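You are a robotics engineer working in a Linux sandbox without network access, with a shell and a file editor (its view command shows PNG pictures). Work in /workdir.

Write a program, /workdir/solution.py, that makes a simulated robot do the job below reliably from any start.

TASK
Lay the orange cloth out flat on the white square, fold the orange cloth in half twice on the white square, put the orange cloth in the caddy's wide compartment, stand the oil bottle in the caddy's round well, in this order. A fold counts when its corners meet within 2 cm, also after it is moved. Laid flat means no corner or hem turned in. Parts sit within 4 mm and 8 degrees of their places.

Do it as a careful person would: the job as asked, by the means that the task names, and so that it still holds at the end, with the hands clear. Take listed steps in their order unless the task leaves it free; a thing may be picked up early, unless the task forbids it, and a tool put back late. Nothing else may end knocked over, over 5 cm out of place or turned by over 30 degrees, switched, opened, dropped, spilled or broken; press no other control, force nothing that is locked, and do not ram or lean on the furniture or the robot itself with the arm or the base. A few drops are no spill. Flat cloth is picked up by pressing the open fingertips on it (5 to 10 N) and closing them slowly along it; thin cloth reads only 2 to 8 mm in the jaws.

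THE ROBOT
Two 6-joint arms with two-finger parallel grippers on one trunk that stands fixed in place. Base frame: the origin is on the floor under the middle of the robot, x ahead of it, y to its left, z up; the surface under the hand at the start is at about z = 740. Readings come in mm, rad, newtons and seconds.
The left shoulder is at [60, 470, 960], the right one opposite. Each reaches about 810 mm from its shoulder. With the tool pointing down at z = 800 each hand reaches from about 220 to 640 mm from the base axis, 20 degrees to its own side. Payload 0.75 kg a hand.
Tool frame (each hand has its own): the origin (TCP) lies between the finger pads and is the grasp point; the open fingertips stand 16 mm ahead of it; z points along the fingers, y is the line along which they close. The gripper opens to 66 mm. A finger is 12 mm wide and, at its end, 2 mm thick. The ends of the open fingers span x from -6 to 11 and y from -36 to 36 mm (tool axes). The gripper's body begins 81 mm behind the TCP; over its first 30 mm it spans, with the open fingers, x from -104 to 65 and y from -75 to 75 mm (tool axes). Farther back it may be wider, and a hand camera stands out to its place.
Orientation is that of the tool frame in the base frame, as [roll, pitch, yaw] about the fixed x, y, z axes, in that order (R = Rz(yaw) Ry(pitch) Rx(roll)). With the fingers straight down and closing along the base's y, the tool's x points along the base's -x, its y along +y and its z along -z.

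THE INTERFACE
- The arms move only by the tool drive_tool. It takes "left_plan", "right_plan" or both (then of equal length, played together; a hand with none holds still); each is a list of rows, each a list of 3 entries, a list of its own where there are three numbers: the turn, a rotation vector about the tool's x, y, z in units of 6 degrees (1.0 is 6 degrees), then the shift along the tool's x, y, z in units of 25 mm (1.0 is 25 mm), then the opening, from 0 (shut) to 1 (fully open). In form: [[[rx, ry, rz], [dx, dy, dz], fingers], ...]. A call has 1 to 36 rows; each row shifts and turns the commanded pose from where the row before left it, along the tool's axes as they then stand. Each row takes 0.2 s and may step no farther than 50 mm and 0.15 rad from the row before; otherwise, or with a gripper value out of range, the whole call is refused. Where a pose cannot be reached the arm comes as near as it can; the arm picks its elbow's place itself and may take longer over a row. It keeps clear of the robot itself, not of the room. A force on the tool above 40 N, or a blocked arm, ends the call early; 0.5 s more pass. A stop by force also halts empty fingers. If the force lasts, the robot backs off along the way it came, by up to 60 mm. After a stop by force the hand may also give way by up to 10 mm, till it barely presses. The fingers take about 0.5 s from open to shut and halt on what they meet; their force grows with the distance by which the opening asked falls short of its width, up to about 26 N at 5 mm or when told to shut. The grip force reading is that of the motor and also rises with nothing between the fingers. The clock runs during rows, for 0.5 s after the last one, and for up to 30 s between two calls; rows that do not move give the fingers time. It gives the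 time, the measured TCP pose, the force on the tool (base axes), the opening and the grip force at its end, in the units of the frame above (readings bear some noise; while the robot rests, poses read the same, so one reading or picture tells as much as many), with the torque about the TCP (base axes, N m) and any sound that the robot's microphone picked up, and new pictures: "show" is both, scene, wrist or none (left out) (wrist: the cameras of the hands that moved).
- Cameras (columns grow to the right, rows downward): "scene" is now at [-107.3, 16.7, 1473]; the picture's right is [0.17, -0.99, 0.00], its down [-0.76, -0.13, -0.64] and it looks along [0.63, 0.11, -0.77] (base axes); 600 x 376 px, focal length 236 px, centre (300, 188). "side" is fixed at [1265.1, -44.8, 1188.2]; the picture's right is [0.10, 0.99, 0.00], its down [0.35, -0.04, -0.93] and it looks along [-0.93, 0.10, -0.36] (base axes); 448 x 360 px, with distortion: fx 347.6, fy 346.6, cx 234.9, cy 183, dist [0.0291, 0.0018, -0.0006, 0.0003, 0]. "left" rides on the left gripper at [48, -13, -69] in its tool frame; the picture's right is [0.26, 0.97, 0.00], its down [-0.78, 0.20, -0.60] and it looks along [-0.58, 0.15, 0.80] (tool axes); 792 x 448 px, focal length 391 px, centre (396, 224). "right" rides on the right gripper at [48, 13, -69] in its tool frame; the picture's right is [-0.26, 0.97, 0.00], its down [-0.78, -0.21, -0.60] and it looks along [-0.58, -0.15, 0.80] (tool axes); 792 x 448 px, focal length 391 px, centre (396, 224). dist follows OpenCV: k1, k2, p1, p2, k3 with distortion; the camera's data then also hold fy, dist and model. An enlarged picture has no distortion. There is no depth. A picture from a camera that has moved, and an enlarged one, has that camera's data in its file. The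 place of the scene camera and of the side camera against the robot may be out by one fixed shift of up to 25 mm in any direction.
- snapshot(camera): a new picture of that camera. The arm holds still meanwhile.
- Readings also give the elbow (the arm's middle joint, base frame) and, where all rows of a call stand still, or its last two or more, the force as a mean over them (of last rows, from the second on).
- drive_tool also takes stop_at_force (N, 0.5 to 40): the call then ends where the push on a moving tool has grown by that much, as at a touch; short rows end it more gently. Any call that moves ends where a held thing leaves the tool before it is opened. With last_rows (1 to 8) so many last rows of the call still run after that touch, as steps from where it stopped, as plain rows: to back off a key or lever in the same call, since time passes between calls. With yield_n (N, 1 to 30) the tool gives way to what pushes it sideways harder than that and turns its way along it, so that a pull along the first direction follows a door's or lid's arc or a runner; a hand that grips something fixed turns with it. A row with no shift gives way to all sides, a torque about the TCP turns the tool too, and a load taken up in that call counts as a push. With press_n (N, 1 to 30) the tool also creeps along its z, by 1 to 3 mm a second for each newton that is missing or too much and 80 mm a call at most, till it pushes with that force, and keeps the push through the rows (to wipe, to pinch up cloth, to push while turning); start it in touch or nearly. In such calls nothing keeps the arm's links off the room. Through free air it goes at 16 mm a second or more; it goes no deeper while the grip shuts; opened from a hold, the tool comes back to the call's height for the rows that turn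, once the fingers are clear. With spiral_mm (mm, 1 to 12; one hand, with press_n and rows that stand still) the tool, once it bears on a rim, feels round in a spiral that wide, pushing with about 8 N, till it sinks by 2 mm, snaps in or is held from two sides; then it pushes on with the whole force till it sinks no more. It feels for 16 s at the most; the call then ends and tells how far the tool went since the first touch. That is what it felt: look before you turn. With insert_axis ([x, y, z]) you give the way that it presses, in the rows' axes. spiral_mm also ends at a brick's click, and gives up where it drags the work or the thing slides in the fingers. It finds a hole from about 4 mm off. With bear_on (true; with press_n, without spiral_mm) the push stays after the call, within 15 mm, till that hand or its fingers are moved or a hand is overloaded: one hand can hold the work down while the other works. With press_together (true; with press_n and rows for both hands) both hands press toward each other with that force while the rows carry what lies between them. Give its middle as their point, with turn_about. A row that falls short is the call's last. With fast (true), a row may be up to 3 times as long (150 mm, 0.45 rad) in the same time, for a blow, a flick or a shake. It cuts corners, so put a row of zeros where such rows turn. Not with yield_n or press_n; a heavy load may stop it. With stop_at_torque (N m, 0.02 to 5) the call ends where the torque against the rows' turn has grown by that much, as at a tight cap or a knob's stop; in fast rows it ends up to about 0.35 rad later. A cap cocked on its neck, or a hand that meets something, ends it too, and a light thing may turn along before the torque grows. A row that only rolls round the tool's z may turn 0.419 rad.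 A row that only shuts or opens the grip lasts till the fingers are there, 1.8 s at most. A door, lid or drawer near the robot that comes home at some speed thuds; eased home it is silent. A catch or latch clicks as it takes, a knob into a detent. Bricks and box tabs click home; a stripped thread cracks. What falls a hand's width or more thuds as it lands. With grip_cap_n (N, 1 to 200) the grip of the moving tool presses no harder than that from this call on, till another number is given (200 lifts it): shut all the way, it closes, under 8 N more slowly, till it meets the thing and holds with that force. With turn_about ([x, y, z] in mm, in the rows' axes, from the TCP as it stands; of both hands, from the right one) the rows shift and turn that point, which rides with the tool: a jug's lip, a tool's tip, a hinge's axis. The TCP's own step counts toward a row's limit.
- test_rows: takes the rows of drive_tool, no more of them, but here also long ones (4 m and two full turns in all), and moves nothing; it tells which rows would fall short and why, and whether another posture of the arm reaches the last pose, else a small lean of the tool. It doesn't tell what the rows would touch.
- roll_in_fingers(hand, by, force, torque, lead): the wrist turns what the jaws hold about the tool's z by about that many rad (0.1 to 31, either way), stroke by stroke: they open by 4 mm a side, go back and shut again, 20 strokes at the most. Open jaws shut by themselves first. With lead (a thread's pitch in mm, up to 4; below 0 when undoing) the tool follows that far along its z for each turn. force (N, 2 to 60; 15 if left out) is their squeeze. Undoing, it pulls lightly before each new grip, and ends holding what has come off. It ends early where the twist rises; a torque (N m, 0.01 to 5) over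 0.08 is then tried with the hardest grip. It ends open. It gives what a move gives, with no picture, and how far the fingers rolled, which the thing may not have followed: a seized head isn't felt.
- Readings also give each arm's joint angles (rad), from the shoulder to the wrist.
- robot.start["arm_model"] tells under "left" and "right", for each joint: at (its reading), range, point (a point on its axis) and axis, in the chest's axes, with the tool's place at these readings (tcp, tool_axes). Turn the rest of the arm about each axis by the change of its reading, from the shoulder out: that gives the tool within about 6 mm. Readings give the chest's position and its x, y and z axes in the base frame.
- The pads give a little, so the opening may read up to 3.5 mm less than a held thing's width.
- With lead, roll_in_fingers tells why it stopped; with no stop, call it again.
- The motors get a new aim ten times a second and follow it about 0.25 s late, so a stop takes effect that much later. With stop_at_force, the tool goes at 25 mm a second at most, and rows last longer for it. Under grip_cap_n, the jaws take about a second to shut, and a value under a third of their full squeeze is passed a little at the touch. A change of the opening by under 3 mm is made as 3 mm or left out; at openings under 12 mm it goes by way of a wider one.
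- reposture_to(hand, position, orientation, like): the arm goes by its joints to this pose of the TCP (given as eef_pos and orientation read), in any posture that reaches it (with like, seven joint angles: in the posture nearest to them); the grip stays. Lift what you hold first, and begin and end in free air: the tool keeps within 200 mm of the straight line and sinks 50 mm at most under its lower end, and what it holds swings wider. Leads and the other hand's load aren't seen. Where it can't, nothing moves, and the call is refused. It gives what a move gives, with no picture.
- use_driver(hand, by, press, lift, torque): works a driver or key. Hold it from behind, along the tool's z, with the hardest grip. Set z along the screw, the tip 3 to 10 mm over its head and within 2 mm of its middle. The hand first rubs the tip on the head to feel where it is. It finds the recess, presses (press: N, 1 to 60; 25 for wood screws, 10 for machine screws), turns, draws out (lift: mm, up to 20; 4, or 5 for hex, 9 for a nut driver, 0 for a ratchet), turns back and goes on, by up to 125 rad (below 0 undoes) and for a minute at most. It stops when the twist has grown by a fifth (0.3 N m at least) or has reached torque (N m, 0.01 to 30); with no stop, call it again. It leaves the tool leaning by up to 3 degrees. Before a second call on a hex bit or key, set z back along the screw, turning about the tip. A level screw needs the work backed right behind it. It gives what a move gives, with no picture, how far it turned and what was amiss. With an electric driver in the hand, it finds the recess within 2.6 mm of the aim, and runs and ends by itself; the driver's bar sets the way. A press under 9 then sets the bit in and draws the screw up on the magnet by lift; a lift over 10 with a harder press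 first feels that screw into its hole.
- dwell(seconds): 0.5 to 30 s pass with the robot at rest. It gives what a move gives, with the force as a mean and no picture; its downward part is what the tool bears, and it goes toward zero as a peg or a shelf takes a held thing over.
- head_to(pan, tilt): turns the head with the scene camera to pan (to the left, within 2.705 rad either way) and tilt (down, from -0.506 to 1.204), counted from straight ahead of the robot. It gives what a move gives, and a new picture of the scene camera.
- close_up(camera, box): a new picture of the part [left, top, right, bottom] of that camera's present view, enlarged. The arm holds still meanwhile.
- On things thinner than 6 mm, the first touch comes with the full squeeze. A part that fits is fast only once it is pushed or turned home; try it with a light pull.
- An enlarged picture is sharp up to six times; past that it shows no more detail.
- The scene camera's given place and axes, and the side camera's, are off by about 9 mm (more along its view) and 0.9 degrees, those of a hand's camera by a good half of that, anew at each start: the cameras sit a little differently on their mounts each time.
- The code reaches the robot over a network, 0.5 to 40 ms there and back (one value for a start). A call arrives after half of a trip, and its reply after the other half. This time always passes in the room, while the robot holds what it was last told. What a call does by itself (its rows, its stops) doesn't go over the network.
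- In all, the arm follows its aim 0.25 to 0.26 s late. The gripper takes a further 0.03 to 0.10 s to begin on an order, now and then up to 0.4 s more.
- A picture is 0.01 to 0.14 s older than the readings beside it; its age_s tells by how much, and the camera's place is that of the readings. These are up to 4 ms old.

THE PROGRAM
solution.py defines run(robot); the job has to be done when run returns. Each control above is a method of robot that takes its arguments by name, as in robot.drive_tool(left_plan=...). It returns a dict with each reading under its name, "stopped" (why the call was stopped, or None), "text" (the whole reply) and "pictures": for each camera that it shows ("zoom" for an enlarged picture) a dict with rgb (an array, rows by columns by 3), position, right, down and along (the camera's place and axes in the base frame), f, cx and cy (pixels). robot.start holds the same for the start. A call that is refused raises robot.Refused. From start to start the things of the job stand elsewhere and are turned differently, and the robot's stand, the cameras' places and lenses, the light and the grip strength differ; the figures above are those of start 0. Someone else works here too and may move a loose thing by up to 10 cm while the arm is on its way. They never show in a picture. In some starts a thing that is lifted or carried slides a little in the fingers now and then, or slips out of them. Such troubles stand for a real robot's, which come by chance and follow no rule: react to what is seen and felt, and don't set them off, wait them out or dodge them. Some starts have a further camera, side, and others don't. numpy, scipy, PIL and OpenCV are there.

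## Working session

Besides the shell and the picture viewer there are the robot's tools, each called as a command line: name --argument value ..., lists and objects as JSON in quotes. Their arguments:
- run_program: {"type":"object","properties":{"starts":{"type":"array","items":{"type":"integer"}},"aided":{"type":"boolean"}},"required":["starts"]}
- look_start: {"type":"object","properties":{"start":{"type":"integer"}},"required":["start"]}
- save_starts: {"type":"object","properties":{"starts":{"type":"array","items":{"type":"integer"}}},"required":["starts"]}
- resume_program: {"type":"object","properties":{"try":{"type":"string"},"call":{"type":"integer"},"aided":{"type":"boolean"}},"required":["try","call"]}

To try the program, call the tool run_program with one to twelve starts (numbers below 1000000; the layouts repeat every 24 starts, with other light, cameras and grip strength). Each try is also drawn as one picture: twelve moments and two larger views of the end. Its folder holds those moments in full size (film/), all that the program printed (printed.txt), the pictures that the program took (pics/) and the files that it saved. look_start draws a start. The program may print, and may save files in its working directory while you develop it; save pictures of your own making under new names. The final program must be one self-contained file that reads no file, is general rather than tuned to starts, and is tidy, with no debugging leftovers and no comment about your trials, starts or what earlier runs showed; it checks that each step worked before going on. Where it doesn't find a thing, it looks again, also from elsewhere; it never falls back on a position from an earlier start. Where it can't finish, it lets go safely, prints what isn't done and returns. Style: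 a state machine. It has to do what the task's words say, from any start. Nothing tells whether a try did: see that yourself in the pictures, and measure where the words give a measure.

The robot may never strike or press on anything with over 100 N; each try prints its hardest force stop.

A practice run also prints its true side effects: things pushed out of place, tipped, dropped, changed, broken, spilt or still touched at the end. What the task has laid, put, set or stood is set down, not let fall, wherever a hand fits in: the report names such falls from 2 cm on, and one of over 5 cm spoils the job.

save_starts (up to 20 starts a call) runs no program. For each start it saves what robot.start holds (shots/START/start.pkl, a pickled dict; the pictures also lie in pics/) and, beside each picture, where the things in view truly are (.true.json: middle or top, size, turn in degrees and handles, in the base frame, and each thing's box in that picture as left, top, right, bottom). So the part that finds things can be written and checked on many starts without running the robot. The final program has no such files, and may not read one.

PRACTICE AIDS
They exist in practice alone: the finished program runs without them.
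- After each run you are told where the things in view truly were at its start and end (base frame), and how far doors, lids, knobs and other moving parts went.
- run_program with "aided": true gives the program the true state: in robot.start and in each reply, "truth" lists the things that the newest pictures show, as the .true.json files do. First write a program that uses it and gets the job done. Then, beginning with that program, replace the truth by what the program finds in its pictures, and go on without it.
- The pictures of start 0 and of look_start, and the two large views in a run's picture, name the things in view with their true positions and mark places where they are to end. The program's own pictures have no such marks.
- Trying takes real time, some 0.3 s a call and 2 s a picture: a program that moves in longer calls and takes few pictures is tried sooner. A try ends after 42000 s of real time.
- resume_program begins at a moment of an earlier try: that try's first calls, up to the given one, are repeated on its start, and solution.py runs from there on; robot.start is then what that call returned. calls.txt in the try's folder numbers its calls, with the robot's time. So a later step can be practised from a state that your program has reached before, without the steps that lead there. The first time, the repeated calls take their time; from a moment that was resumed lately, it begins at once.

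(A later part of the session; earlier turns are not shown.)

```bash
cd /workdir; cat src/vision.py src/cloth.py src/exp_common.py src/e4.py src/r28.py
```

```text
# ---------------------------------------------------------------- pictures

class View:
    """A picture with the place and axes of its camera."""

    def __init__(self, picture):
        self.rgb = np.asarray(picture["rgb"], np.float32)
        self.position = np.array(picture["position"], float)
        u, _, vt = np.linalg.svd(np.column_stack([picture[k] for k in ("right", "down", "along")]))
        self.axes = u @ vt
        self.f = float(picture["f"])
        self.centre = np.array([picture["cx"], picture["cy"]], float) - 0.5
        self.size = np.array(self.rgb.shape[1::-1])

    def placed(self, position, axes):
        other = copy.copy(self)
        other.position, other.axes = position, axes
        return other

    def project(self, points):
        local = (np.asarray(points, float) - self.position) @ self.axes
        return self.centre + self.f * local[..., :2] / np.maximum(local[..., 2:], 1.0)

    def rays(self, pixels):
        flat = (np.asarray(pixels, float) - self.centre) / self.f
        return np.concatenate([flat, np.ones_like(flat[..., :1])], -1) @ self.axes.T

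    def on_plane(self, pixels, z):
        rays = self.rays(pixels)
        return self.position[:2] + rays[..., :2] * (z - self.position[2]) / np.minimum(rays[..., 2:], -1e-3)

    def inside(self, pixels, margin=0):
        return np.all((pixels >= margin) & (pixels <= self.size - 1 - margin), -1)

    def clear_of_stand(self, pixels):
        return self.on_plane(pixels, STAND_TOP)[..., 0] > STAND_FRONT

    def region(self, corners):
        """The pixels that a flat convex outline covers."""
        corners = np.asarray(corners, float)
        rim = np.concatenate([np.linspace(a, b, 20) for a, b in zip(corners, np.roll(corners, -1, 0))])
        rim = rim[(rim - self.position) @ self.axes[:, 2] > 20]
        mask = np.zeros(self.rgb.shape[:2], np.uint8)
        if len(rim) > 2:
            cv2.fillConvexPoly(mask, cv2.convexHull(np.round(self.project(rim)).astype(np.int32)), 1)
        return mask > 0


def sample(image, pixels):
    pixels = np.asarray(pixels, float)
    return ndimage.map_coordinates(image, [pixels[..., 1], pixels[..., 0]], order=1, mode="nearest")


def warmth(rgb):
    return (rgb[..., 0] - rgb[..., 2]) / (rgb[..., 0] + rgb[..., 2] + 6.0)


def square_rim(view, middle, slack=90.0, z=TABLE):
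    """Pixels on the border between the white square and the wood."""
    rgb = cv2.GaussianBlur(view.rgb, (0, 0), 1.0)
    warm, blue = warmth(rgb), rgb[..., 2]
    core = view.region(raised(rectangle(middle, SQUARE - 120), z))
    if core.sum() < 200:
        return np.zeros((0, 2))
    level = np.percentile(blue[core], 85)
    white = np.median(warm[core & (blue > 0.8 * level)])
    around = view.region(raised(rectangle(middle, SQUARE + 250), z)) & (warm > white + 0.05) & (blue > 0.3 * level)
    if around.sum() < 200:
        return np.zeros((0, 2))
    wood = np.median(warm[around])
    pale = (warm < (white + wood) / 2) & (blue > 0.45 * level)
    labels, count = ndimage.label(cv2.morphologyEx(pale.astype(np.uint8), cv2.MORPH_OPEN, np.ones((5, 5))))
    mask = labels == 1 + np.argmax(np.bincount(labels[core], minlength=count + 2)[1:])
    outlines, _ = cv2.findContours(mask.astype(np.uint8), cv2.RETR_EXTERNAL, cv2.CHAIN_APPROX_NONE)
    if not outlines:
        return np.zeros((0, 2))
    pixels = max(outlines, key=len)[::4, 0].astype(float)
    near_rim = np.abs(np.abs(view.on_plane(pixels, z) - middle[:2]).max(1) - SQUARE / 2) < slack
    pixels = pixels[view.inside(pixels, 8) & near_rim & view.clear_of_stand(pixels)]
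    soft = cv2.GaussianBlur(mask.astype(np.float32), (0, 0), 3.0)
    outward = -np.stack([sample(np.gradient(soft, axis=a), pixels) for a in (1, 0)], -1)
    outward /= np.linalg.norm(outward, axis=1, keepdims=True) + 1e-9
    steps = np.linspace(-4, 4, 33)
    profile = sample(blue, pixels[:, None] + steps[:, None] * outward[:, None])
    share = (profile - profile[:, -1:]) / np.maximum(profile[:, :1] - profile[:, -1:], 1.0)
    edge = pixels + outward * (np.clip(share, 0, 1).mean(1, keepdims=True) - 0.5) * 8.25
    beyond = sample(warm, pixels + 6 * outward)
    good = (np.abs(beyond - wood) < 0.6 * (wood - white)) & (profile[:, -1] > 0.3 * profile[:, 0])
    return edge[good & (profile[:, -1] < 0.92 * profile[:, 0])]


def rim_misfit(view, pixels, middle, yaw, z=TABLE):
    """How many pixels each rim point lies off the nearest side of the square."""
    local = turned(view.on_plane(pixels, z) - middle[:2], -yaw)
    side = np.argmax(np.stack([-local[:, 1], local[:, 0], local[:, 1], -local[:, 0]]), 0)
    corners = raised(rectangle(middle, SQUARE, yaw), z) - view.position
    normals = np.cross(corners, np.roll(corners, -1, 0))
    normals /= np.linalg.norm((normals @ view.axes)[:, :2], axis=1, keepdims=True)
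    return view.f * np.sum(view.rays(pixels) * normals[side], 1)


def rough_square(view):
    """The middle of the square from its far and side edges (the robot may hide the near one), or None."""
    step = 5.0
    grid = np.stack(np.meshgrid(np.arange(150, 950, step), np.arange(-500, 500, step), indexing="ij"), -1)
    pixels = view.project(raised(grid, TABLE))
    blue = np.log(sample(view.rgb[..., 2], pixels) + 10)
    half, contrasts = SQUARE / 2 / step, []
    for size, outward in (((4, 56), (1, 0)), ((56, 4), (0, 1)), ((56, 4), (0, -1))):
        band = ndimage.uniform_filter(blue, size, mode="nearest")
        inner, outer = (ndimage.shift(band, -np.multiply(outward, half + d), order=0, mode="nearest") for d in (-3, 3))
        contrasts.append(np.minimum(inner - outer, 0.8))
    score = np.min(contrasts, 0) + 0.2 * np.mean(contrasts, 0)
    best = np.unravel_index(np.argmax(score), score.shape)
    return grid[best] if np.min(contrasts, 0)[best] > 0.06 else None


def finger_corners(views):
    """The pixels of the open fingertips' top corners, from what stays dark in all of a hand's pictures."""
    grey = np.max([view.rgb.mean(2) for view in views], 0)
    rows, columns = np.indices(grey.shape)
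    corners = []
    for expected in views[0].project(FINGER_CORNERS):
        window = np.hypot(columns - expected[0], rows - expected[1]) < 85
        dark = window & (grey < 0.45 * np.percentile(grey[window], 80))
        labels, count = ndimage.label(cv2.morphologyEx(dark.astype(np.uint8), cv2.MORPH_OPEN, np.ones((3, 3))))
        if not count:
            return None
        pixels = np.argwhere(labels == 1 + np.argmax(np.bincount(labels.ravel())[1:]))[:, ::-1]
        height = pixels @ unit((0.5 * np.sign(views[0].centre[0] - expected[0]), -1))
        corners.append(pixels[height > height.max() - 1.5].mean(0))
        if norm(corners[-1] - expected) > 75:
            return None
    return np.array(corners)


def robust_fit(misfit, spread, start=None, scales=(20.0, 3.0, 0.7)):
    """Least squares that shrugs off stray points; spread is how far each unknown is expected to stray."""
    x = np.zeros(len(spread)) if start is None else start
    for scale in scales:
        def residuals(x):
            off = misfit(x)
            return np.concatenate([np.sign(off) * scale * np.sqrt(np.log1p((off / scale) ** 2)), x / spread])
        x = optimize.least_squares(residuals, x, x_scale=spread, method="lm", max_nfev=25 * len(x), ftol=1e-4).x
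    return x


class Eyes:
    """Takes pictures and gives them the true places of their cameras."""

    CAMERA_SPREAD = np.array([12.0, 12.0, 16.0, 0.015, 0.015, 0.015])
    ARM_SPREAD = np.array([0.02, 0.008, 0.008, 0.06, 0.03, 0.05, 5.0, 5.0, 5.0, 0.01, 0.01, 0.01])

    def __init__(self, robot, arms):
        self.robot, self.arms = robot, arms
        self.whole = None
        self.mount = {hand: np.zeros(6) for hand in HANDS}

    def turn_head(self, pan, tilt):
        self.arms.last = self.robot.head_to(pan=pan, tilt=tilt)
        self.whole = View(self.arms.last["pictures"]["scene"])

    def scene(self, points):
        """A close-up of the scene camera that takes in these points."""
        pixels = self.whole.project(points)
        low = np.clip(np.floor(pixels.min(0)), 0, self.whole.size - 20)
        high = np.clip(np.ceil(pixels.max(0)), low + 20, self.whole.size)
        reply = self.robot.close_up(camera="scene", box=[int(v) for v in (*low, *high)])
        return View(reply["pictures"]["zoom"]).placed(self.whole.position, self.whole.axes)

    def raw_wrist(self, hand):
        """The hand's picture of the last call, with the camera's place in the tool frame and the read pose."""
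        view = View(self.arms.last["pictures"][hand])
        tip, axes = self.arms.reading(hand)
        local = view.placed(axes.T @ (view.position - tip), axes.T @ view.axes)
        return local, (tip, axes), joint_lines(hand, tip, axes)

    @staticmethod
    def mounted(local, mount):
        return local.placed(local.position + mount[:3], spin(mount[3:]) @ local.axes)

    def true_wrist(self, shot, errors):
        local, pose, lines = shot
        local = self.mounted(local, errors[6:])
        tip, axes = displaced(lines, errors[:6], *pose)
        return local.placed(tip + axes @ local.position, axes @ local.axes)

    def wrist(self, hand):
        return self.true_wrist(self.raw_wrist(hand), np.concatenate([self.arms.offsets[hand], self.mount[hand]]))

    def calibrate(self, middle, scene, shots):
        """Fits the square's place, the joints' offsets and the cameras' mounts to the square's rim.

        Gives the square's middle, or None if the pictures don't agree.
        """
        fingers = {hand: finger_corners([shot[0] for shot in shots[hand]]) for hand in HANDS}
        spread = np.concatenate([[100.0, 100.0, 0.1], self.CAMERA_SPREAD, self.ARM_SPREAD, self.ARM_SPREAD])

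        def unpack(x):
            errors = dict(zip(HANDS, (x[9:21], x[21:33])))
            views = [scene.placed(scene.position + x[3:6], spin(x[6:9]) @ scene.axes)]
            views += [self.true_wrist(shot, errors[hand]) for hand in HANDS for shot in shots[hand]]
            return middle + x[:2], x[2], errors, views

        def misfit(x):
            centre, yaw, errors, views = unpack(x)
            parts = [rim_misfit(view, rim, centre, yaw) * (2.0 if view is views[0] else 0.4)
                     for view, rim in zip(views, rims)]
            for hand in HANDS:
                if fingers[hand] is not None:
                    seen = self.mounted(shots[hand][0][0], errors[hand][6:]).project(FINGER_CORNERS)
                    parts.append(np.repeat((seen - fingers[hand]).ravel() * 0.15, 16))
            return np.concatenate(parts)

        x = np.zeros(len(spread))
        for slack, scales in ((90.0, (20.0, 3.0)), (25.0, (3.0, 0.7))):
            centre, _, _, views = unpack(x)
            rims = [square_rim(view, centre, slack) for view in views]
            x = robust_fit(misfit, spread, x, scales)
        centre, yaw, errors, views = unpack(x)
        fits = [len(rim) > 40 and np.median(np.abs(rim_misfit(view, rim, centre, yaw))) < 2.0
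                for view, rim in zip(views, rims)]
        good = [sum(fits[1:1 + len(shots["left"])]), sum(fits[1 + len(shots["left"]):])]
        if not fits[0] or min(good) < 3:
            return None
        self.whole = self.whole.placed(views[0].position, views[0].axes)
        for hand in HANDS:
            self.arms.offsets[hand], self.mount[hand] = errors[hand][:6], errors[hand][6:]
        return centre


# ---------------------------------------------------------------- the cloth's outline

def fitted_line(points):
    direction, point = cv2.fitLine(points.astype(np.float32), cv2.DIST_HUBER, 2, 0.01, 0.01).reshape(2, 2).astype(float)
    return point, direction


def crossing(first, second, least=0.5):
    """Where two lines (point, direction) cross, or None if they are nearly parallel."""
    (p, a), (q, b) = first, second
    return p + a * cross2(q - p, b) / cross2(a, b) if abs(cross2(a, b)) > least else None


class Outline:
    """The cloth's silhouette on the table, counter-clockwise in steps of 2 mm, with its tips."""

    STEP = 2.0

    def __init__(self, points):
        if np.sum(cross2(points, np.roll(points, -1, 0))) < 0:
            points = points[::-1]
        closed = np.vstack([points, points[:1]])
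        run = np.concatenate([[0], np.cumsum(np.linalg.norm(np.diff(closed, axis=0), axis=1))])
        marks = np.arange(0, run[-1], self.STEP)
        self.points = np.column_stack([np.interp(marks, run, closed[:, k]) for k in (0, 1)])
        self.contour = self.points.astype(np.float32)
        moments = cv2.moments(self.contour)
        self.area = moments["m00"]
        self.middle = np.array([moments["m10"], moments["m01"]]) / max(self.area, 1.0)
        self.tips = self.find_tips()

    def depth(self, point):
        """How far inside the outline a point lies."""
        return cv2.pointPolygonTest(self.contour, (float(point[0]), float(point[1])), True)

    def edge_from(self, index, way):
        """A point on the edge that leaves this place, the edge's direction and how far it runs straight."""
        ahead = self.points[(index + way * np.arange(min(170, len(self.points) // 2))) % len(self.points)]
        run = 10
        while run < len(ahead) - 1:
            chord = unit(ahead[run + 1] - ahead[2])
            if np.abs(cross2(ahead[2:run + 1] - ahead[2], chord)).max() > 2.5 + 0.02 * run:
                break
            run += 1
        part = ahead[3:int(np.clip(0.7 * run, 10, 25))]
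        direction = np.linalg.svd(part - part.mean(0))[2][0]
        return part.mean(0), direction * np.sign(direction @ (part[-1] - part[0])), run * self.STEP

    def find_tips(self):
        if len(self.points) < 60:
            return []
        before, after = self.points - np.roll(self.points, 8, 0), np.roll(self.points, -8, 0) - self.points
        bend = np.arctan2(cross2(before, after), np.sum(before * after, 1))
        bend = ndimage.gaussian_filter1d(bend, 1.0, mode="wrap")
        tips = []
        for index in np.flatnonzero((bend == ndimage.maximum_filter1d(bend, 13, mode="wrap")) & (bend > 0.4)):
            (p, a, run_a), (q, b, run_b) = self.edge_from(index, 1), self.edge_from(index, -1)
            angle = np.arctan2(cross2(a, b), a @ b) % (2 * np.pi)
            place = self.points[index]
            if 0.3 < angle < 2.6:
                meeting = p + a * cross2(q - p, b) / cross2(a, b)
                place = place + (meeting - place) * min(1.0, 4.0 / (norm(meeting - place) + 1e-9))
                tips.append(Tip(place, turned(a, angle / 2), angle, (run_a, run_b), norm(meeting - self.points[index])))
        return tips

    def corner_near(self, place):
        """Where the edges beside a corner would meet if nothing were turned in."""
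        index = int(np.argmin(np.linalg.norm(self.points - place, axis=1)))
        corner = crossing(*(fitted_line(self.points[(index + way * np.arange(15, 45)) % len(self.points)]) for way in (1, -1)))
        return corner if corner is not None and norm(corner - place) < 25 else place

    def cut_at(self, corner, inward):
        """How deep a corner is cut off: by the gap to where it should be, and by how blunt it is."""
        near = self.points[np.linalg.norm(self.points - corner, axis=1) < 90] - corner
        if len(near) < 5:
            return 90.0, 90.0
        along, across = near @ inward, cross2(inward, near)
        return along.min(), np.ptp(across[along < along.min() + 7]) / 2 - 6

    def farthest(self, scores):
        """The tip at the point with the highest score, or a blunt stand-in for one."""
        place = self.points[np.argmax(scores)]
        near = [tip for tip in self.tips if norm(tip.place - place) < 14]
        return max(near, key=lambda tip: tip.cornerness) if near else Tip(place, unit(self.middle - place))


class Sheet:
    """An outline taken as four-sided. Corners run near right, far right, far left, near left."""

    def __init__(self, outline):
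        points = outline.points
        box = cv2.boxPoints(cv2.minAreaRect(outline.contour))
        yaw = wrapped(bearing(box[1] - box[0]), np.pi / 2)
        scores = [points @ heading(yaw + (k - 1.5) * np.pi / 2) for k in range(4)]
        self.tips = [outline.farthest(score) for score in scores]
        ends = [int(np.argmax(score)) for score in scores]
        lines, self.waviness = [], []
        for first, last in zip(ends, ends[1:] + ends[:1]):
            side = np.roll(points, -first, 0)[:max((last - first) % len(points), 6)]
            side = side[len(side) // 6:-(len(side) // 6)]
            lines.append(fitted_line(side))
            self.waviness.append(float(np.abs(cross2(side - lines[-1][0], lines[-1][1])).max()))
        frame = [crossing(line, before) for line, before in zip(lines, lines[-1:] + lines[:-1])]
        frame = np.array([points[end] if corner is None else corner for corner, end in zip(frame, ends)])
        self.fill = outline.area / max(cv2.contourArea(frame.astype(np.float32)), 1.0)
        self.corners = np.array([outline.corner_near(corner) for corner in frame])
        edges = np.roll(self.corners, -1, 0) - self.corners
        self.sides = np.linalg.norm(edges, axis=1)
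        self.inward = [unit(unit(ahead) - unit(behind)) for ahead, behind in zip(edges, np.roll(edges, 1, 0))]
        self.gaps, bluntness = np.array([outline.cut_at(*pair) for pair in zip(self.corners, self.inward)]).T
        self.cuts = np.maximum(bluntness, self.gaps - 3.5)
        self.middle = self.corners.mean(0)
        self.yaw = bearing(edges[0] - edges[2] + turned(edges[1] - edges[3], -np.pi / 2))


class Tip:
    """A convex bend of the outline."""

    def __init__(self, place, inward, angle=2.4, runs=(0, 0), bluntness=10.0):
        self.place, self.inward, self.angle = place, inward, angle
        # Where a fold crosses a hem the outline is obtuse, so a sharper tip is likely one of the cloth's corners.
        self.cornerness = float(np.interp(np.degrees(angle), [20, 45, 80, 96, 110], [0.5, 0.75, 1.0, 1.0, 0.05])
                                * np.interp(min(runs), [20, 45], [0.6, 1.0])
                                * np.interp(bluntness * np.sin(angle / 2), [3, 10], [1.0, 0.5]))


def corner_odds(view, outline, tip):
    """The log odds that a tip of crumpled cloth is a corner: it is sharp, sticks out and lies too flat to cast a shadow.

    Tips on the far side are often just the crests of folds.
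    """
    light = np.log(view.rgb[..., 0] + 6)
    beside = np.array([tip.place + run * turned(tip.inward, way * tip.angle / 2) + 3.5 * turned(tip.inward, way * (tip.angle + np.pi) / 2)
                       for run in range(2, 26, 2) for way in (1, -1)])
    close, clear = (sample(light, view.project(raised(points, TABLE)))
                    for points in (beside, beside + 1.2 * (beside - tip.place - 10 * tip.inward)))
    shadow = np.clip(np.median(clear) - np.percentile(close, 20), 0.0, 0.6)
    prominence = norm(tip.place - outline.middle) / np.linalg.norm(outline.points - outline.middle, axis=1).max()
    return (1.75 * prominence + tip.inward @ [1.6, -1.0] - 5.7 * max(tip.angle - 1.66, 0.0)
            + 0.57 * outline.depth(tip.place) - 3.2 * shadow)


def orange_outline(view, square, z=TABLE + 1.5, left_limit=SQUARE / 2 + 28):
    """The largest orange patch on the table to the right of the caddy, or None."""
    rgb = cv2.GaussianBlur(view.rgb, (0, 0), 0.7)
    pixels = np.stack(np.indices(rgb.shape[:2])[::-1], -1)
    offset = view.on_plane(pixels, z) - square
    table = (offset[..., 0] > -TABLE_FRONT - 12) & (offset[..., 0] < 380) & (offset[..., 1] > -TABLE_RIGHT - 5) & (offset[..., 1] < left_limit)
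    logs = np.log(rgb + 6)
    red, yellow, light = logs[..., 0] - logs[..., 1], logs[..., 0] - logs[..., 2], logs[..., 0]
    from_square = np.abs(offset).max(-1) - SQUARE / 2
    bare = table & (from_square > 10) & view.clear_of_stand(pixels)
    if bare.sum() < 500:
        return None
    bare &= np.abs(yellow - np.percentile(yellow[bare], 35)) < 0.12
    red, yellow, light = (value - np.median(value[bare]) for value in (red, yellow, light))
    orange = np.maximum(red / 0.075, yellow / 0.26)
    core = table & (orange > 1.3) & (light > -0.3)
    if core.sum() < 100:
        return None
    shadow = np.interp(-light, [0.15, 0.5, 1.0], [0.0, 1.8, 4.0])
    level = np.median(orange[core])
    mask = table & (orange > np.where(from_square < -2, 0.12 * level - 0.3 + 0.5 * shadow, min(1.0, 0.38 * level) + shadow))
    mask = cv2.morphologyEx(mask.astype(np.uint8), cv2.MORPH_CLOSE, np.ones((3, 3)))
    labels, count = ndimage.label(cv2.morphologyEx(mask, cv2.MORPH_OPEN, np.ones((2, 2)), anchor=(0, 0)))
    if not count:
        return None
    patch = labels == 1 + np.argmax(np.bincount(labels[core], minlength=count + 1)[1:])
    patch = (ndimage.binary_dilation(patch, iterations=2) & (mask > 0)).astype(np.uint8)
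    patch = cv2.morphologyEx(patch, cv2.MORPH_CLOSE, cv2.getStructuringElement(cv2.MORPH_ELLIPSE, (13, 13)))
    contour = max(cv2.findContours(patch, cv2.RETR_EXTERNAL, cv2.CHAIN_APPROX_NONE)[0], key=len)
    points = view.on_plane(ndimage.gaussian_filter1d(contour[:, 0].astype(float), 1.0, axis=0, mode="wrap"), z)
    if len(points) < 60:
        return None
    outline = Outline(points)
    return outline if outline.area > 0.08 * CLOTH ** 2 else None

import time, pickle, builtins
_LOG = open('log.txt', 'w')
def print(*a):
    builtins.print(*a, file=_LOG, flush=True)
T0 = time.time()
np.set_printoptions(precision=1, suppress=True, linewidth=200)
def log(A, tag):
    s = f"{tag:10s} t={A.last['time_s']:.1f} real={time.time()-T0:.0f}"
    for h in HANDS:
        s += f" | {h[0]} aim{A.aim[h][0]} got{A.read(h)[0]} F{A.force(h)} w{A.width(h)}"
    print(s)
def truth(r, name='orange cloth'):
    for t in r.get('truth') or []:
        if t['name'] == name: return t
def proj(c, P):
    d = np.asarray(P, float) - c['position']
    return np.stack([c['cx'] + c['f'] * (d @ c['right']) / (d @ c['along']), c['cy'] + c['f'] * (d @ c['down']) / (d @ c['along'])], -1)
def zoom(robot, name, cam, P, r):
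    uv = proj(cam, P); k = cam['f'] * r / ((np.asarray(P) - cam['position']) @ cam['along'])
    H, W = cam['rgb'].shape[:2]
    rep = robot.close_up(camera=name, box=[int(max(0, uv[0] - k)), int(max(0, uv[1] - k)), int(min(W, uv[0] + k)), int(min(H, uv[1] + k))])
    t = truth(rep)
    if t: print('   cloth', t.get('own_corners'), t.get('lies_open'), t.get('top_z'), {k: v for k, v in t.items() if k not in ('own_corners','lies_open','top_z','name','corners')})
    return rep

import inspect
def chain(n=2):
    names = [f.function for f in inspect.stack(0)[2:9] if f.function not in ('move', 'play', 'rest', 'step', 'run', '<dictcomp>', 'wrapped_put')]
    return '<'.join(names[:n])
class Dev(Job):
    n = 0; tag = ''; overshoot = 1.; shy = 2.; t = None; dS = np.zeros(2)
    def __init__(self, robot):
        super().__init__(robot); A = self.arms; H = self.handler; play = A.play; put = H.put_down
        def logged(tracks, **k):
            ok = play(tracks, **k); who = chain()
            if not who.startswith(('park', 'shots', 'step_aside', 'let_go')) or not ok:
                print(f"  {who:24s}{'' if ok else ' CUT'} t={A.last['time_s']:.1f}" + ''.join(f" | {h[0]} {A.pose(h)[0]} lag{A.miss(h)} F{np.round(A.last[h + '_contact_force']).astype(int)} w{A.width(h)}" for h in tracks))
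            return ok
        def wrapped_put(*a, **k):
            self.hang(); return put(*a, **k)
        pinch = H.pinch
        def logged_pinch(ps, **k):
            C = TC(self) if self.t else None
            print('  PINCH', [(p.hand[0], p.middle.round().tolist(), 'yaw %.2f tilt %.2f askew %.2f op %d' % (p.yaw, p.tilt, p.askew, p.opening), C is not None and int(np.linalg.norm(C[:, :2] - (p.middle - p.line * (p.opening / 2 - 2)), axis=1).min())) for p in ps])
            return pinch(ps, **k)
        A.play, H.put_down, H.pinch = logged, wrapped_put, logged_pinch
    def hang(self):
        A = self.arms; hs = [h for h in HANDS if h in self.handler.held]
        if not hs: return
        P = np.mean([A.pose(h)[0] for h in hs], 0); z = P[2]
        v = self.eyes.scene(np.vstack([raised(rectangle(P, (240, 380)), TABLE), raised(rectangle(P, (60, 380)), z + 30)]))
        self.t = truth(self.robot.seen); self.keep('hang', v, None, self.t)
        if self.t: print('   hand->corners', {h: np.linalg.norm(TC(self) - A.pose(h)[0], axis=1).round().astype(int).tolist() for h in hs})
    def see_cloth(self):
        o = super().see_cloth(); self.t = truth(self.robot.seen)
        self.keep(self.tag, self.view, o, self.t)
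        if o is not None and (o.area > .7 * 9e4 or self.tag.startswith('check')):
            s = Sheet(o); print('   sheet sides', s.sides, 'fill %.3f' % s.fill, 'gaps', s.gaps, 'cuts', s.cuts, 'wav', np.array(s.waviness), 'yaw %.2f' % s.yaw, 'mid', s.middle - self.square)
        if self.t and self.tag.startswith('check'): self.spread()
        return o
    def spread(self):
        C = TC(self); print('   SPREAD', self.tag, sorted(int(norm(C[i] - C[j])) for i in range(4) for j in range(i)))
    def look_caddy(self):
        M = self.well - WELL_TO_COMPARTMENT * heading(self.caddy_yaw)
        v = self.eyes.scene(raised(rectangle(M, (280, 300)), 760)); self.t = truth(self.robot.seen); self.keep('stowed', v, None, self.t); self.spread()
    def keep(self, tag, v, o, t):
        self.n += 1
        print('LOOK', self.n, tag, 'area %.2f' % (o.area / 9e4) if o else None, t and np.array(t['own_corners']).astype(int).tolist(), t and (t['lies_open'], t['top_z']), 'real %d' % (time.time() - T0))
        pickle.dump(dict(rgb=v.rgb.astype(np.uint8), position=v.position, right=v.axes[:, 0], down=v.axes[:, 1], along=v.axes[:, 2], f=v.f, cx=v.centre[0] + .5, cy=v.centre[1] + .5, square=self.square, truth=t, hands={h: (*self.arms.pose(h), self.arms.width(h)) for h in HANDS}, dS=self.dS, well=self.well, caddy_yaw=self.caddy_yaw), open(f'v{self.n:02d}_{tag}.pkl', 'wb'))
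        im = np.ascontiguousarray(v.rgb.astype(np.uint8)[..., ::-1])
        if o:
            cv2.polylines(im, [v.project(raised(o.points, 741.5)).round().astype(np.int32)], True, (255, 0, 0), 1)
            for p in o.tips:
                u = v.project(raised(p.place, 741.5)).astype(int); cv2.putText(im, '%d/%.1f' % (np.degrees(p.angle), p.cornerness), tuple(u), 0, .4, (0, 90, 0), 1)
        if t:
            for k, c in enumerate(t['own_corners']):
                cv2.circle(im, tuple(v.project(np.array(c) + np.r_[self.dS, 0]).astype(int)), 3, (0, 0, 255), -1)
        cv2.imwrite(f'a{self.n:02d}_{tag}.jpg', im)
    def zoom(self, tag, P, r):
        v = self.eyes.scene(raised(rectangle(P, r), TABLE)); self.keep(tag, v, None, self.t)
    def wrist_view(self, tag, hand):
        self.arms.rest([hand], show='wrist'); self.keep(tag, self.eyes.wrist(hand), None, self.t)

class Spy:
    def __init__(self, robot):
        self.r = robot; self.start = robot.start; self.Refused = robot.Refused; self.seen = robot.start; self.calls = 0
    def __getattr__(self, name):
        def call(**k):
            r = getattr(self.r, name)(**k); self.calls += 1
            if name == 'close_up' or r.get('pictures'): self.seen = r
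            if r.get('stopped') or 'out of reach' in r['text']: print('  STOP', name, r.get('stopped'), [l for l in r['text'].split('\n') if 'out of reach' in l])
            for l in r['text'].split('\n'):
                if 'sound' in l or 'hear' in l or 'microphone' in l: print('  SOUND', l)
            return r
        return call

def begin(robot, cls=Dev):
    J = cls(Spy(robot)); A = J.arms; state = J.find_square
    while state == J.find_square: state = step(J, state)
    S = J.square; t = truth(robot.start, 'white square')
    J.dS = S - np.array(t['top'][:2]) if t else np.zeros(2); print('dS', J.dS)
    print('STATE', dict(square=S.tolist(), dS=J.dS.tolist(), offsets={h: A.offsets[h].round(5).tolist() for h in HANDS}, mount={h: J.eyes.mount[h].round(5).tolist() for h in HANDS}, pos=J.eyes.whole.position.tolist(), axes=J.eyes.whole.axes.tolist()))
    J.var = int(round(robot.start['left_eef_pos'][0] * 10))
    return J

def TC(J): return np.array(J.t['own_corners']) + np.r_[J.dS, 0]
def step(J, state):
    J.tag = state.__name__; print('##', J.tag, J.arms.last['time_s'], 'call', J.robot.calls); return state()

def restore(robot, st, cls=Dev):
    J = cls(Spy(robot)); A = J.arms
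    J.square, J.dS = np.array(st['square']), np.array(st['dS'])
    for h in HANDS:
        A.offsets[h] = np.array(st['offsets'][h]); J.eyes.mount[h] = np.array(st['mount'][h]); A.aims[h] = A.pose(h)
    J.eyes.whole = View(robot.snapshot(camera='scene')['pictures']['scene']).placed(np.array(st['pos']), np.array(st['axes']))
    J.var = 0
    return J
def rel(J, tag):
    if not J.t or not hasattr(J, 'ids'): return
    C = TC(J); print('REL', tag, {n: (C[k] - C[J.ids['Br']]).round().astype(int).tolist() for n, k in J.ids.items() if n != 'Br'}, 'max', int(max(norm(C[i] - C[j]) for i in range(4) for j in range(i))))
class Exp(Dev):
    def fold_once(self):
        C = TC(self); r = np.argsort(C[:, 1])[:2]; l = np.argsort(C[:, 1])[2:]; r = r[np.argsort(C[r, 0])]; l = l[np.argsort(C[l, 0])]
        self.ids = dict(Br=r[0], Tr=r[1], Tl=l[1], Bl=l[0]); return super().fold_once()
    def spread(self):
        super().spread(); rel(self, self.tag)
    def fold_twice(self):
        self.tag = 'check_half'; return super().fold_twice()
    def check_quarter(self):
        s = super().check_quarter()
        if self.cloth is not None:
            sh = Sheet(self.cloth); self.zoom('quarter_z', sh.middle, (200, 230))
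        return s
def run(robot):
    J = begin(robot, Exp); A = J.arms; state = J.survey if getattr(robot, "flat", False) else J.take_tip
    while state and (A.last['time_s'] < 400 or J.done[0]):
        state = step(J, state)
    print('END', state, A.last['time_s'], J.done)
```

```bash
cd /workdir; cat src/x2.py src/x3.py src/r31.py; sed -n 1,22p src/x1.py; ls runs | tail -22; grep -v '^  [a-z]' runs/036_start27/log.txt | cut -c1-220 | head -40
```

```text
def rel(J, tag):
    C = TC(J); s = 'REL %s %s max %d base %s' % (tag, (C[J.ids[1:]] - C[J.ids[0]]).round().astype(int).tolist(), max(norm(a - b) for a in C for b in C), C[J.ids[0]].round()); print(s); builtins.print(s)
def peek(J, tag, P=None, r=(200, 230)):
    v = J.eyes.scene(raised(rectangle(P if P is not None else J.cloth.middle, r), TABLE)); J.t = truth(J.robot.seen) or J.t; J.keep(tag + '_z', v, None, J.t); rel(J, tag)
def slide(J, hand, a, steps, push=PRESS, z=3., opening=0., yaw=None, speed=25, tag='drag'):
    A, H = J.arms, J.handler; ax = attitude(*level_attitude(hand, raised(a, TABLE), radial(hand, a) if yaw is None else yaw)); s = raised(a, touch_height(ax) + z)
    A.move({hand: [(s + 70 * UP, ax, opening), (s + 30 * UP,), (s + 12 * UP,)]})
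    A.play({hand: [(s + h * UP, ax, opening, p) for h, p in ((4., 0.), (.5, 0.), (0., push))]}); s[2] = A.pose(hand)[0][2] - .5; peek(J, tag + 'down')
    for d in steps:
        s = s + raised(d, 0); A.move({hand: [(s,)]}, speed, push); peek(J, tag)
    A.move({hand: [(s + 50 * UP,)]}, speed=110)
def corners_z(J, tag, ks=(3, 0), views=True):
    J.tag = tag; J.park(wide=False); J.see_cloth(); sh = Sheet(J.cloth); C = TC(J)
    near = [C[np.argmin(np.linalg.norm(C[:, :2] - c, axis=1))] for c in sh.corners]
    s = 'CORNERS %s (in, z) %s open %.2f gaps %s' % (tag, [(int(round((t[:2] - c) @ b)), int(t[2] - 741)) for t, c, b in zip(near, sh.corners, sh.inward)], J.t['lies_open'], sh.gaps); print(s); builtins.print(s)
    if views:
        for k in ks: side_view(J, tag + '%d' % k, raised(sh.corners[k] + 20 * sh.inward[k], 748), 60)
    return sh
def unbend(J, sh, insets, opening=24., lift=3., over=(120., 55.), back=(25., 40.), views=True):
    A, H = J.arms, J.handler
    ps = J.corner_pinches(sh, NEAR, {k: d - opening for k, d in insets.items()}, opening)
    def pose(p, pin, width, lift): return pin + raised(-p.line * width / 2, lift / 2), p.rolled(np.arctan2(lift, max(width, 13.))), width
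    pins = {p.hand: p.touch() + raised(p.line * p.opening / 2, 0.0) for p in ps}
    starts = {p.hand: pose(p, pins[p.hand], opening, lift) for p in ps}
    A.move({h: [(t + 70 * UP, a, w), (t + 35 * UP,), (t + 12 * UP,)] for h, (t, a, w) in starts.items()})
    pressed = H.press_on({h: s[0] for h, s in starts.items()})
    A.play({p.hand: [(*pose(p, pins[p.hand] + pressed[p.hand][0] - starts[p.hand][0] + CREEP * (k % 2), w, lift * min(1, w / 13)), PRESS * .5) for k, w in enumerate((opening - 5, 13., 0., 0.))] for p in ps})
    if views: A.rest([p.hand for p in ps], show='wrist'); [wrist_zoom(J, 'shut', p.hand) for p in ps]
    t = {p.hand: A.aim(p.hand)[0] for p in ps}
    at = lambda p, d, h: raised(t[p.hand][:2] + d * p.line, TABLE + h)
    A.move({p.hand: [(at(p, 12, 30),), (at(p, .45 * over[0], over[1]),), (at(p, *over),)] for p in ps}, speed=150)
    if views: side_view(J, 'over', raised(np.mean([t[h] for h in t], 0), 770), 200)
    A.move({p.hand: [(at(p, .45 * over[0], over[1]),), (at(p, *back),), (at(p, *back) + CREEP, None, 16.), (at(p, back[0] - 8, back[1]), None, 30.), (at(p, -15, back[1] + 30),)] for p in ps}, speed=150)
def wrist_zoom(J, tag, hand):
    v = View(J.arms.last['pictures'][hand]); u = v.project(J.arms.reading(hand)[0]).astype(int)
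    im = v.rgb[max(0, u[1] - 170):u[1] + 90, max(0, u[0] - 190):u[0] + 190].astype(np.uint8)
    J.n += 1; cv2.imwrite(f'a{J.n:02d}_{tag}_{hand[0]}_z.jpg', im[..., ::-1])
def scoop(J, place, inward, roll=.75, opening=34., depth=12., views=True):
    A, H = J.arms, J.handler
    b = raised(inward, 0); n = b * np.cos(roll) + UP * np.sin(roll); z = b * np.sin(roll) - UP * np.cos(roll)
    y = n if n[1] > 0 else -n; ax = np.column_stack([np.cross(y, z), y, z])
    def at(d, w, h=0.): return raised(place + d * inward, TABLE + .3 + 2 * np.sin(roll) + h) + n * w / 2, ax, w
    A.move({'left': [at(-30, opening, 70), at(-22, opening, 25), at(-18, opening, 10)]})
    s = at(-16, opening)[0]; p = H.press_on({'left': s})['left'][0]; dz = (p - s)[2]
    A.move({'left': [at(depth, opening, dz)]}, speed=45, push=4.)
    if views: A.rest(['left'], show='wrist'); wrist_zoom(J, 'under', 'left'); side_view(J, 'under', raised(place, 760), 110)
    A.play({'left': [(*at(depth + k * .8, w, dz + k * .7), 2.) for k, w in enumerate((opening - 7, opening - 14, 13., 0., 0.), 1)]})
    if views: A.rest(['left'], show='wrist'); wrist_zoom(J, 'shut', 'left'); side_view(J, 'shut', raised(place, 760), 110)
    H.held['left'] = None; return ax
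def stow2(J, ax, path=((-175, 75, .75), (-40, 75, .6), (42, 48, .3), (72, 22, .15)), views=True):
    A, H = J.arms, J.handler
    tip = A.aim('left')[0]; A.move({'left': [(raised(tip[:2] + [0, 22], TABLE + 35), ax)]}, speed=110); peek(J, 'lifted', tip[:2] - [0, 60], (220, 300))
    M, way = J.well - WELL_TO_COMPARTMENT * heading(J.caddy_yaw), heading(J.caddy_yaw + np.pi / 2)
    pts = [(raised(M + g * way, TABLE + h), spin(-r * raised(heading(J.caddy_yaw), 0)) @ attitude(J.caddy_yaw)) for g, h, r in path]
    A.move({'left': pts[:2]}, speed=110)
    if views: side_view(J, 'wall', raised(M - 90 * way, 780), 150); J.t = truth(J.robot.seen) or J.t; rel(J, 'wall')
    A.move({'left': pts[2:]}, speed=110)
    if views: side_view(J, 'in', raised(M, 780), 150); J.t = truth(J.robot.seen) or J.t; rel(J, 'in')
    H.let_go(['left'], sweep=4 * way, floor=CADDY_FLOOR); J.step_aside(); peek(J, 'stowed', M, (280, 300))
IDS = {27: [1, 0, 3, 2], 37: [0, 3, 2, 1], 25: [0, 1, 2, 3], 28: [2, 3, 0, 1], 32: [1, 0, 3, 2], 0: [3, 0, 1, 2]}
def run(robot):
    J = restore(robot, ST); A, H = J.arms, J.handler; H.held = dict(left=None, right=None)
    A.rest(HANDS, show='wrist'); [wrist_zoom(J, 'held', h) for h in HANDS]
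    step(J, J.lay_open)
    sh = corners_z(J, 'laid')
    J.flaps = [0, 3]; step(J, J.smooth_corners); sh = corners_z(J, 'smoothed'); builtins.print('smoothed call', J.robot.calls)
    unbend(J, sh, {0: 24., 3: 24.}); sh = corners_z(J, 'deep')
    unbend(J, sh, {0: 14., 3: 14.}); sh = corners_z(J, 'shallow')
def look(J, tag, zooms=()):
    J.tag = tag; J.park(wide=False); J.see_cloth(); sh = Sheet(J.cloth); C = TC(J)
    near = [C[np.argmin(np.linalg.norm(C[:, :2] - c, axis=1))] for c in sh.corners]
    print('CORNERS', tag, [(int(norm(t[:2] - c)), int(t[2] - 741)) for t, c in zip(near, sh.corners)])
    for k in zooms: J.zoom(tag + '_z%d' % k, sh.corners[k], (90, 130))
    return sh
def bis(sh, k): return unit(unit(sh.corners[(k + 1) % 4] - sh.corners[k]) + unit(sh.corners[k - 1] - sh.corners[k]))
def iron(J, sh, ks, depth=56.):
    A, H = J.arms, J.handler; ps = []
    for hand, k in ks.items():
        b = bis(sh, k); ps.append(Pinch(hand, sh.corners[k] + (depth - 14) * b, b, 14., True))
    A.move({p.hand: [(p.touch() + 70 * UP, p.axes, 14.), (p.touch() + 30 * UP,), (p.touch() + 12 * UP,)] for p in ps})
    H.press_on({p.hand: p.touch() for p in ps}, 3.5)
    A.play({p.hand: [(A.aim(p.hand)[0] - raised(p.line, 0) * (w - 14) / 2, p.axes, w) for w in np.linspace(14, 66, 10)[1:].tolist() + [66]] for p in ps})
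    A.move({p.hand: [(A.aim(p.hand)[0] + 50 * UP,)] for p in ps}, speed=110)
def updown(J, ps, h=60):
    A, H = J.arms, J.handler
    H.pinch(ps); t = {p.hand: A.pose(p.hand)[0] for p in ps}
    A.move({p.hand: [(t[p.hand] + raised(20 * unit(J.cloth.middle - p.middle), h),)] for p in ps}); J.hang()
    A.move({p.hand: [(t[p.hand] + raised(-5 * unit(J.cloth.middle - p.middle), 6),)] for p in ps}, speed=120)
    H.let_go([p.hand for p in ps])

028_start9
029_start0
030_start0
031_start0
032_start0
033_start24
033_start25
033_start26
033_start27
033_start28
033_start29
033_start32
033_start34
033_start35
033_start37
033_start39
033_start44
034_start0
035_start0
036_start27
037_start27
038_start27
  <module><_run_code       t=66.3 | l [432.9   7.3 741. ] lag[ 0.1 -0.1  0.1] F[-3  4  0] w2.0 | r [ 608.7 -209.7  747.5] lag[0.  0.1 0. ] F[7 4 0] w1.6
## lay_open 66.3 call 3
LOOK 3 hang None [[705, -118, 787], [689, -130, 1062], [676, 154, 1071], [700, 183, 808]] (0.14, 1073.0) real 381
   hand->corners {'left': [386, 279, 13, 260], 'right': [276, 3, 287, 405]}
LOOK 4 laid area 1.01 [[598, -120, 741], [314, -132, 748], [283, 160, 741], [565, 192, 741]] (0.97, 754.0) real 422
   sheet sides [294.9 316.6 286.1 310.1] fill 0.997 gaps [11.6  1.7  2.8  4.4] cuts [12.9  4.4  1.3  1.1] wav [0.5 1.7 0.6 2.4] yaw 0.10 mid [-64.2  12.2]
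CORNERS laid (in, z) [(18, 7), (0, 0), (0, 0), (5, 0)] open 0.97 gaps [11.6  1.7  2.8  4.4]
## smooth_corners 80.3 call 15
LOOK 7 smoothed area 1.01 [[598, -120, 741], [307, -140, 753], [276, 161, 741], [565, 191, 741]] (0.98, 753.0) real 461
   sheet sides [292.7 316.3 289.3 307.7] fill 0.998 gaps [ 6.3  1.9  2.9 -0.1] cuts [9.3 4.3 1.2 2.4] wav [0.7 1.8 1.2 3.4] yaw 0.10 mid [-64.5  12.2]
CORNERS smoothed (in, z) [(5, 12), (0, 0), (1, 0), (0, 0)] open 0.98 gaps [ 6.3  1.9  2.9 -0.1]
LOOK 13 deep area 1.02 [[592, -121, 741], [299, -140, 748], [271, 163, 741], [563, 188, 741]] (0.99, 748.0) real 524
   sheet sides [291.3 313.3 298.6 316.3] fill 0.998 gaps [6.6 1.8 2.3 7.3] cuts [7.4 4.6 0.2 3.8] wav [0.5 2.2 0.9 2.6] yaw 0.10 mid [-70.9  11.2]
CORNERS deep (in, z) [(6, 7), (0, 0), (0, 0), (7, 0)] open 0.99 gaps [6.6 1.8 2.3 7.3]
LOOK 19 shallow area 1.03 [[584, -126, 741], [289, -146, 748], [263, 162, 741], [556, 183, 741]] (1.0, 749.0) real 589
   sheet sides [290.8 314.3 295.8 319.8] fill 0.998 gaps [4.  1.9 3.1 4.9] cuts [6.3 4.5 1.2 1.4] wav [0.4 2.  1.2 2.3] yaw 0.09 mid [-77.4   7.8]
CORNERS shallow (in, z) [(3, 7), (0, 0), (1, 0), (5, 0)] open 1.00 gaps [4.  1.9 3.1 4.9]
```

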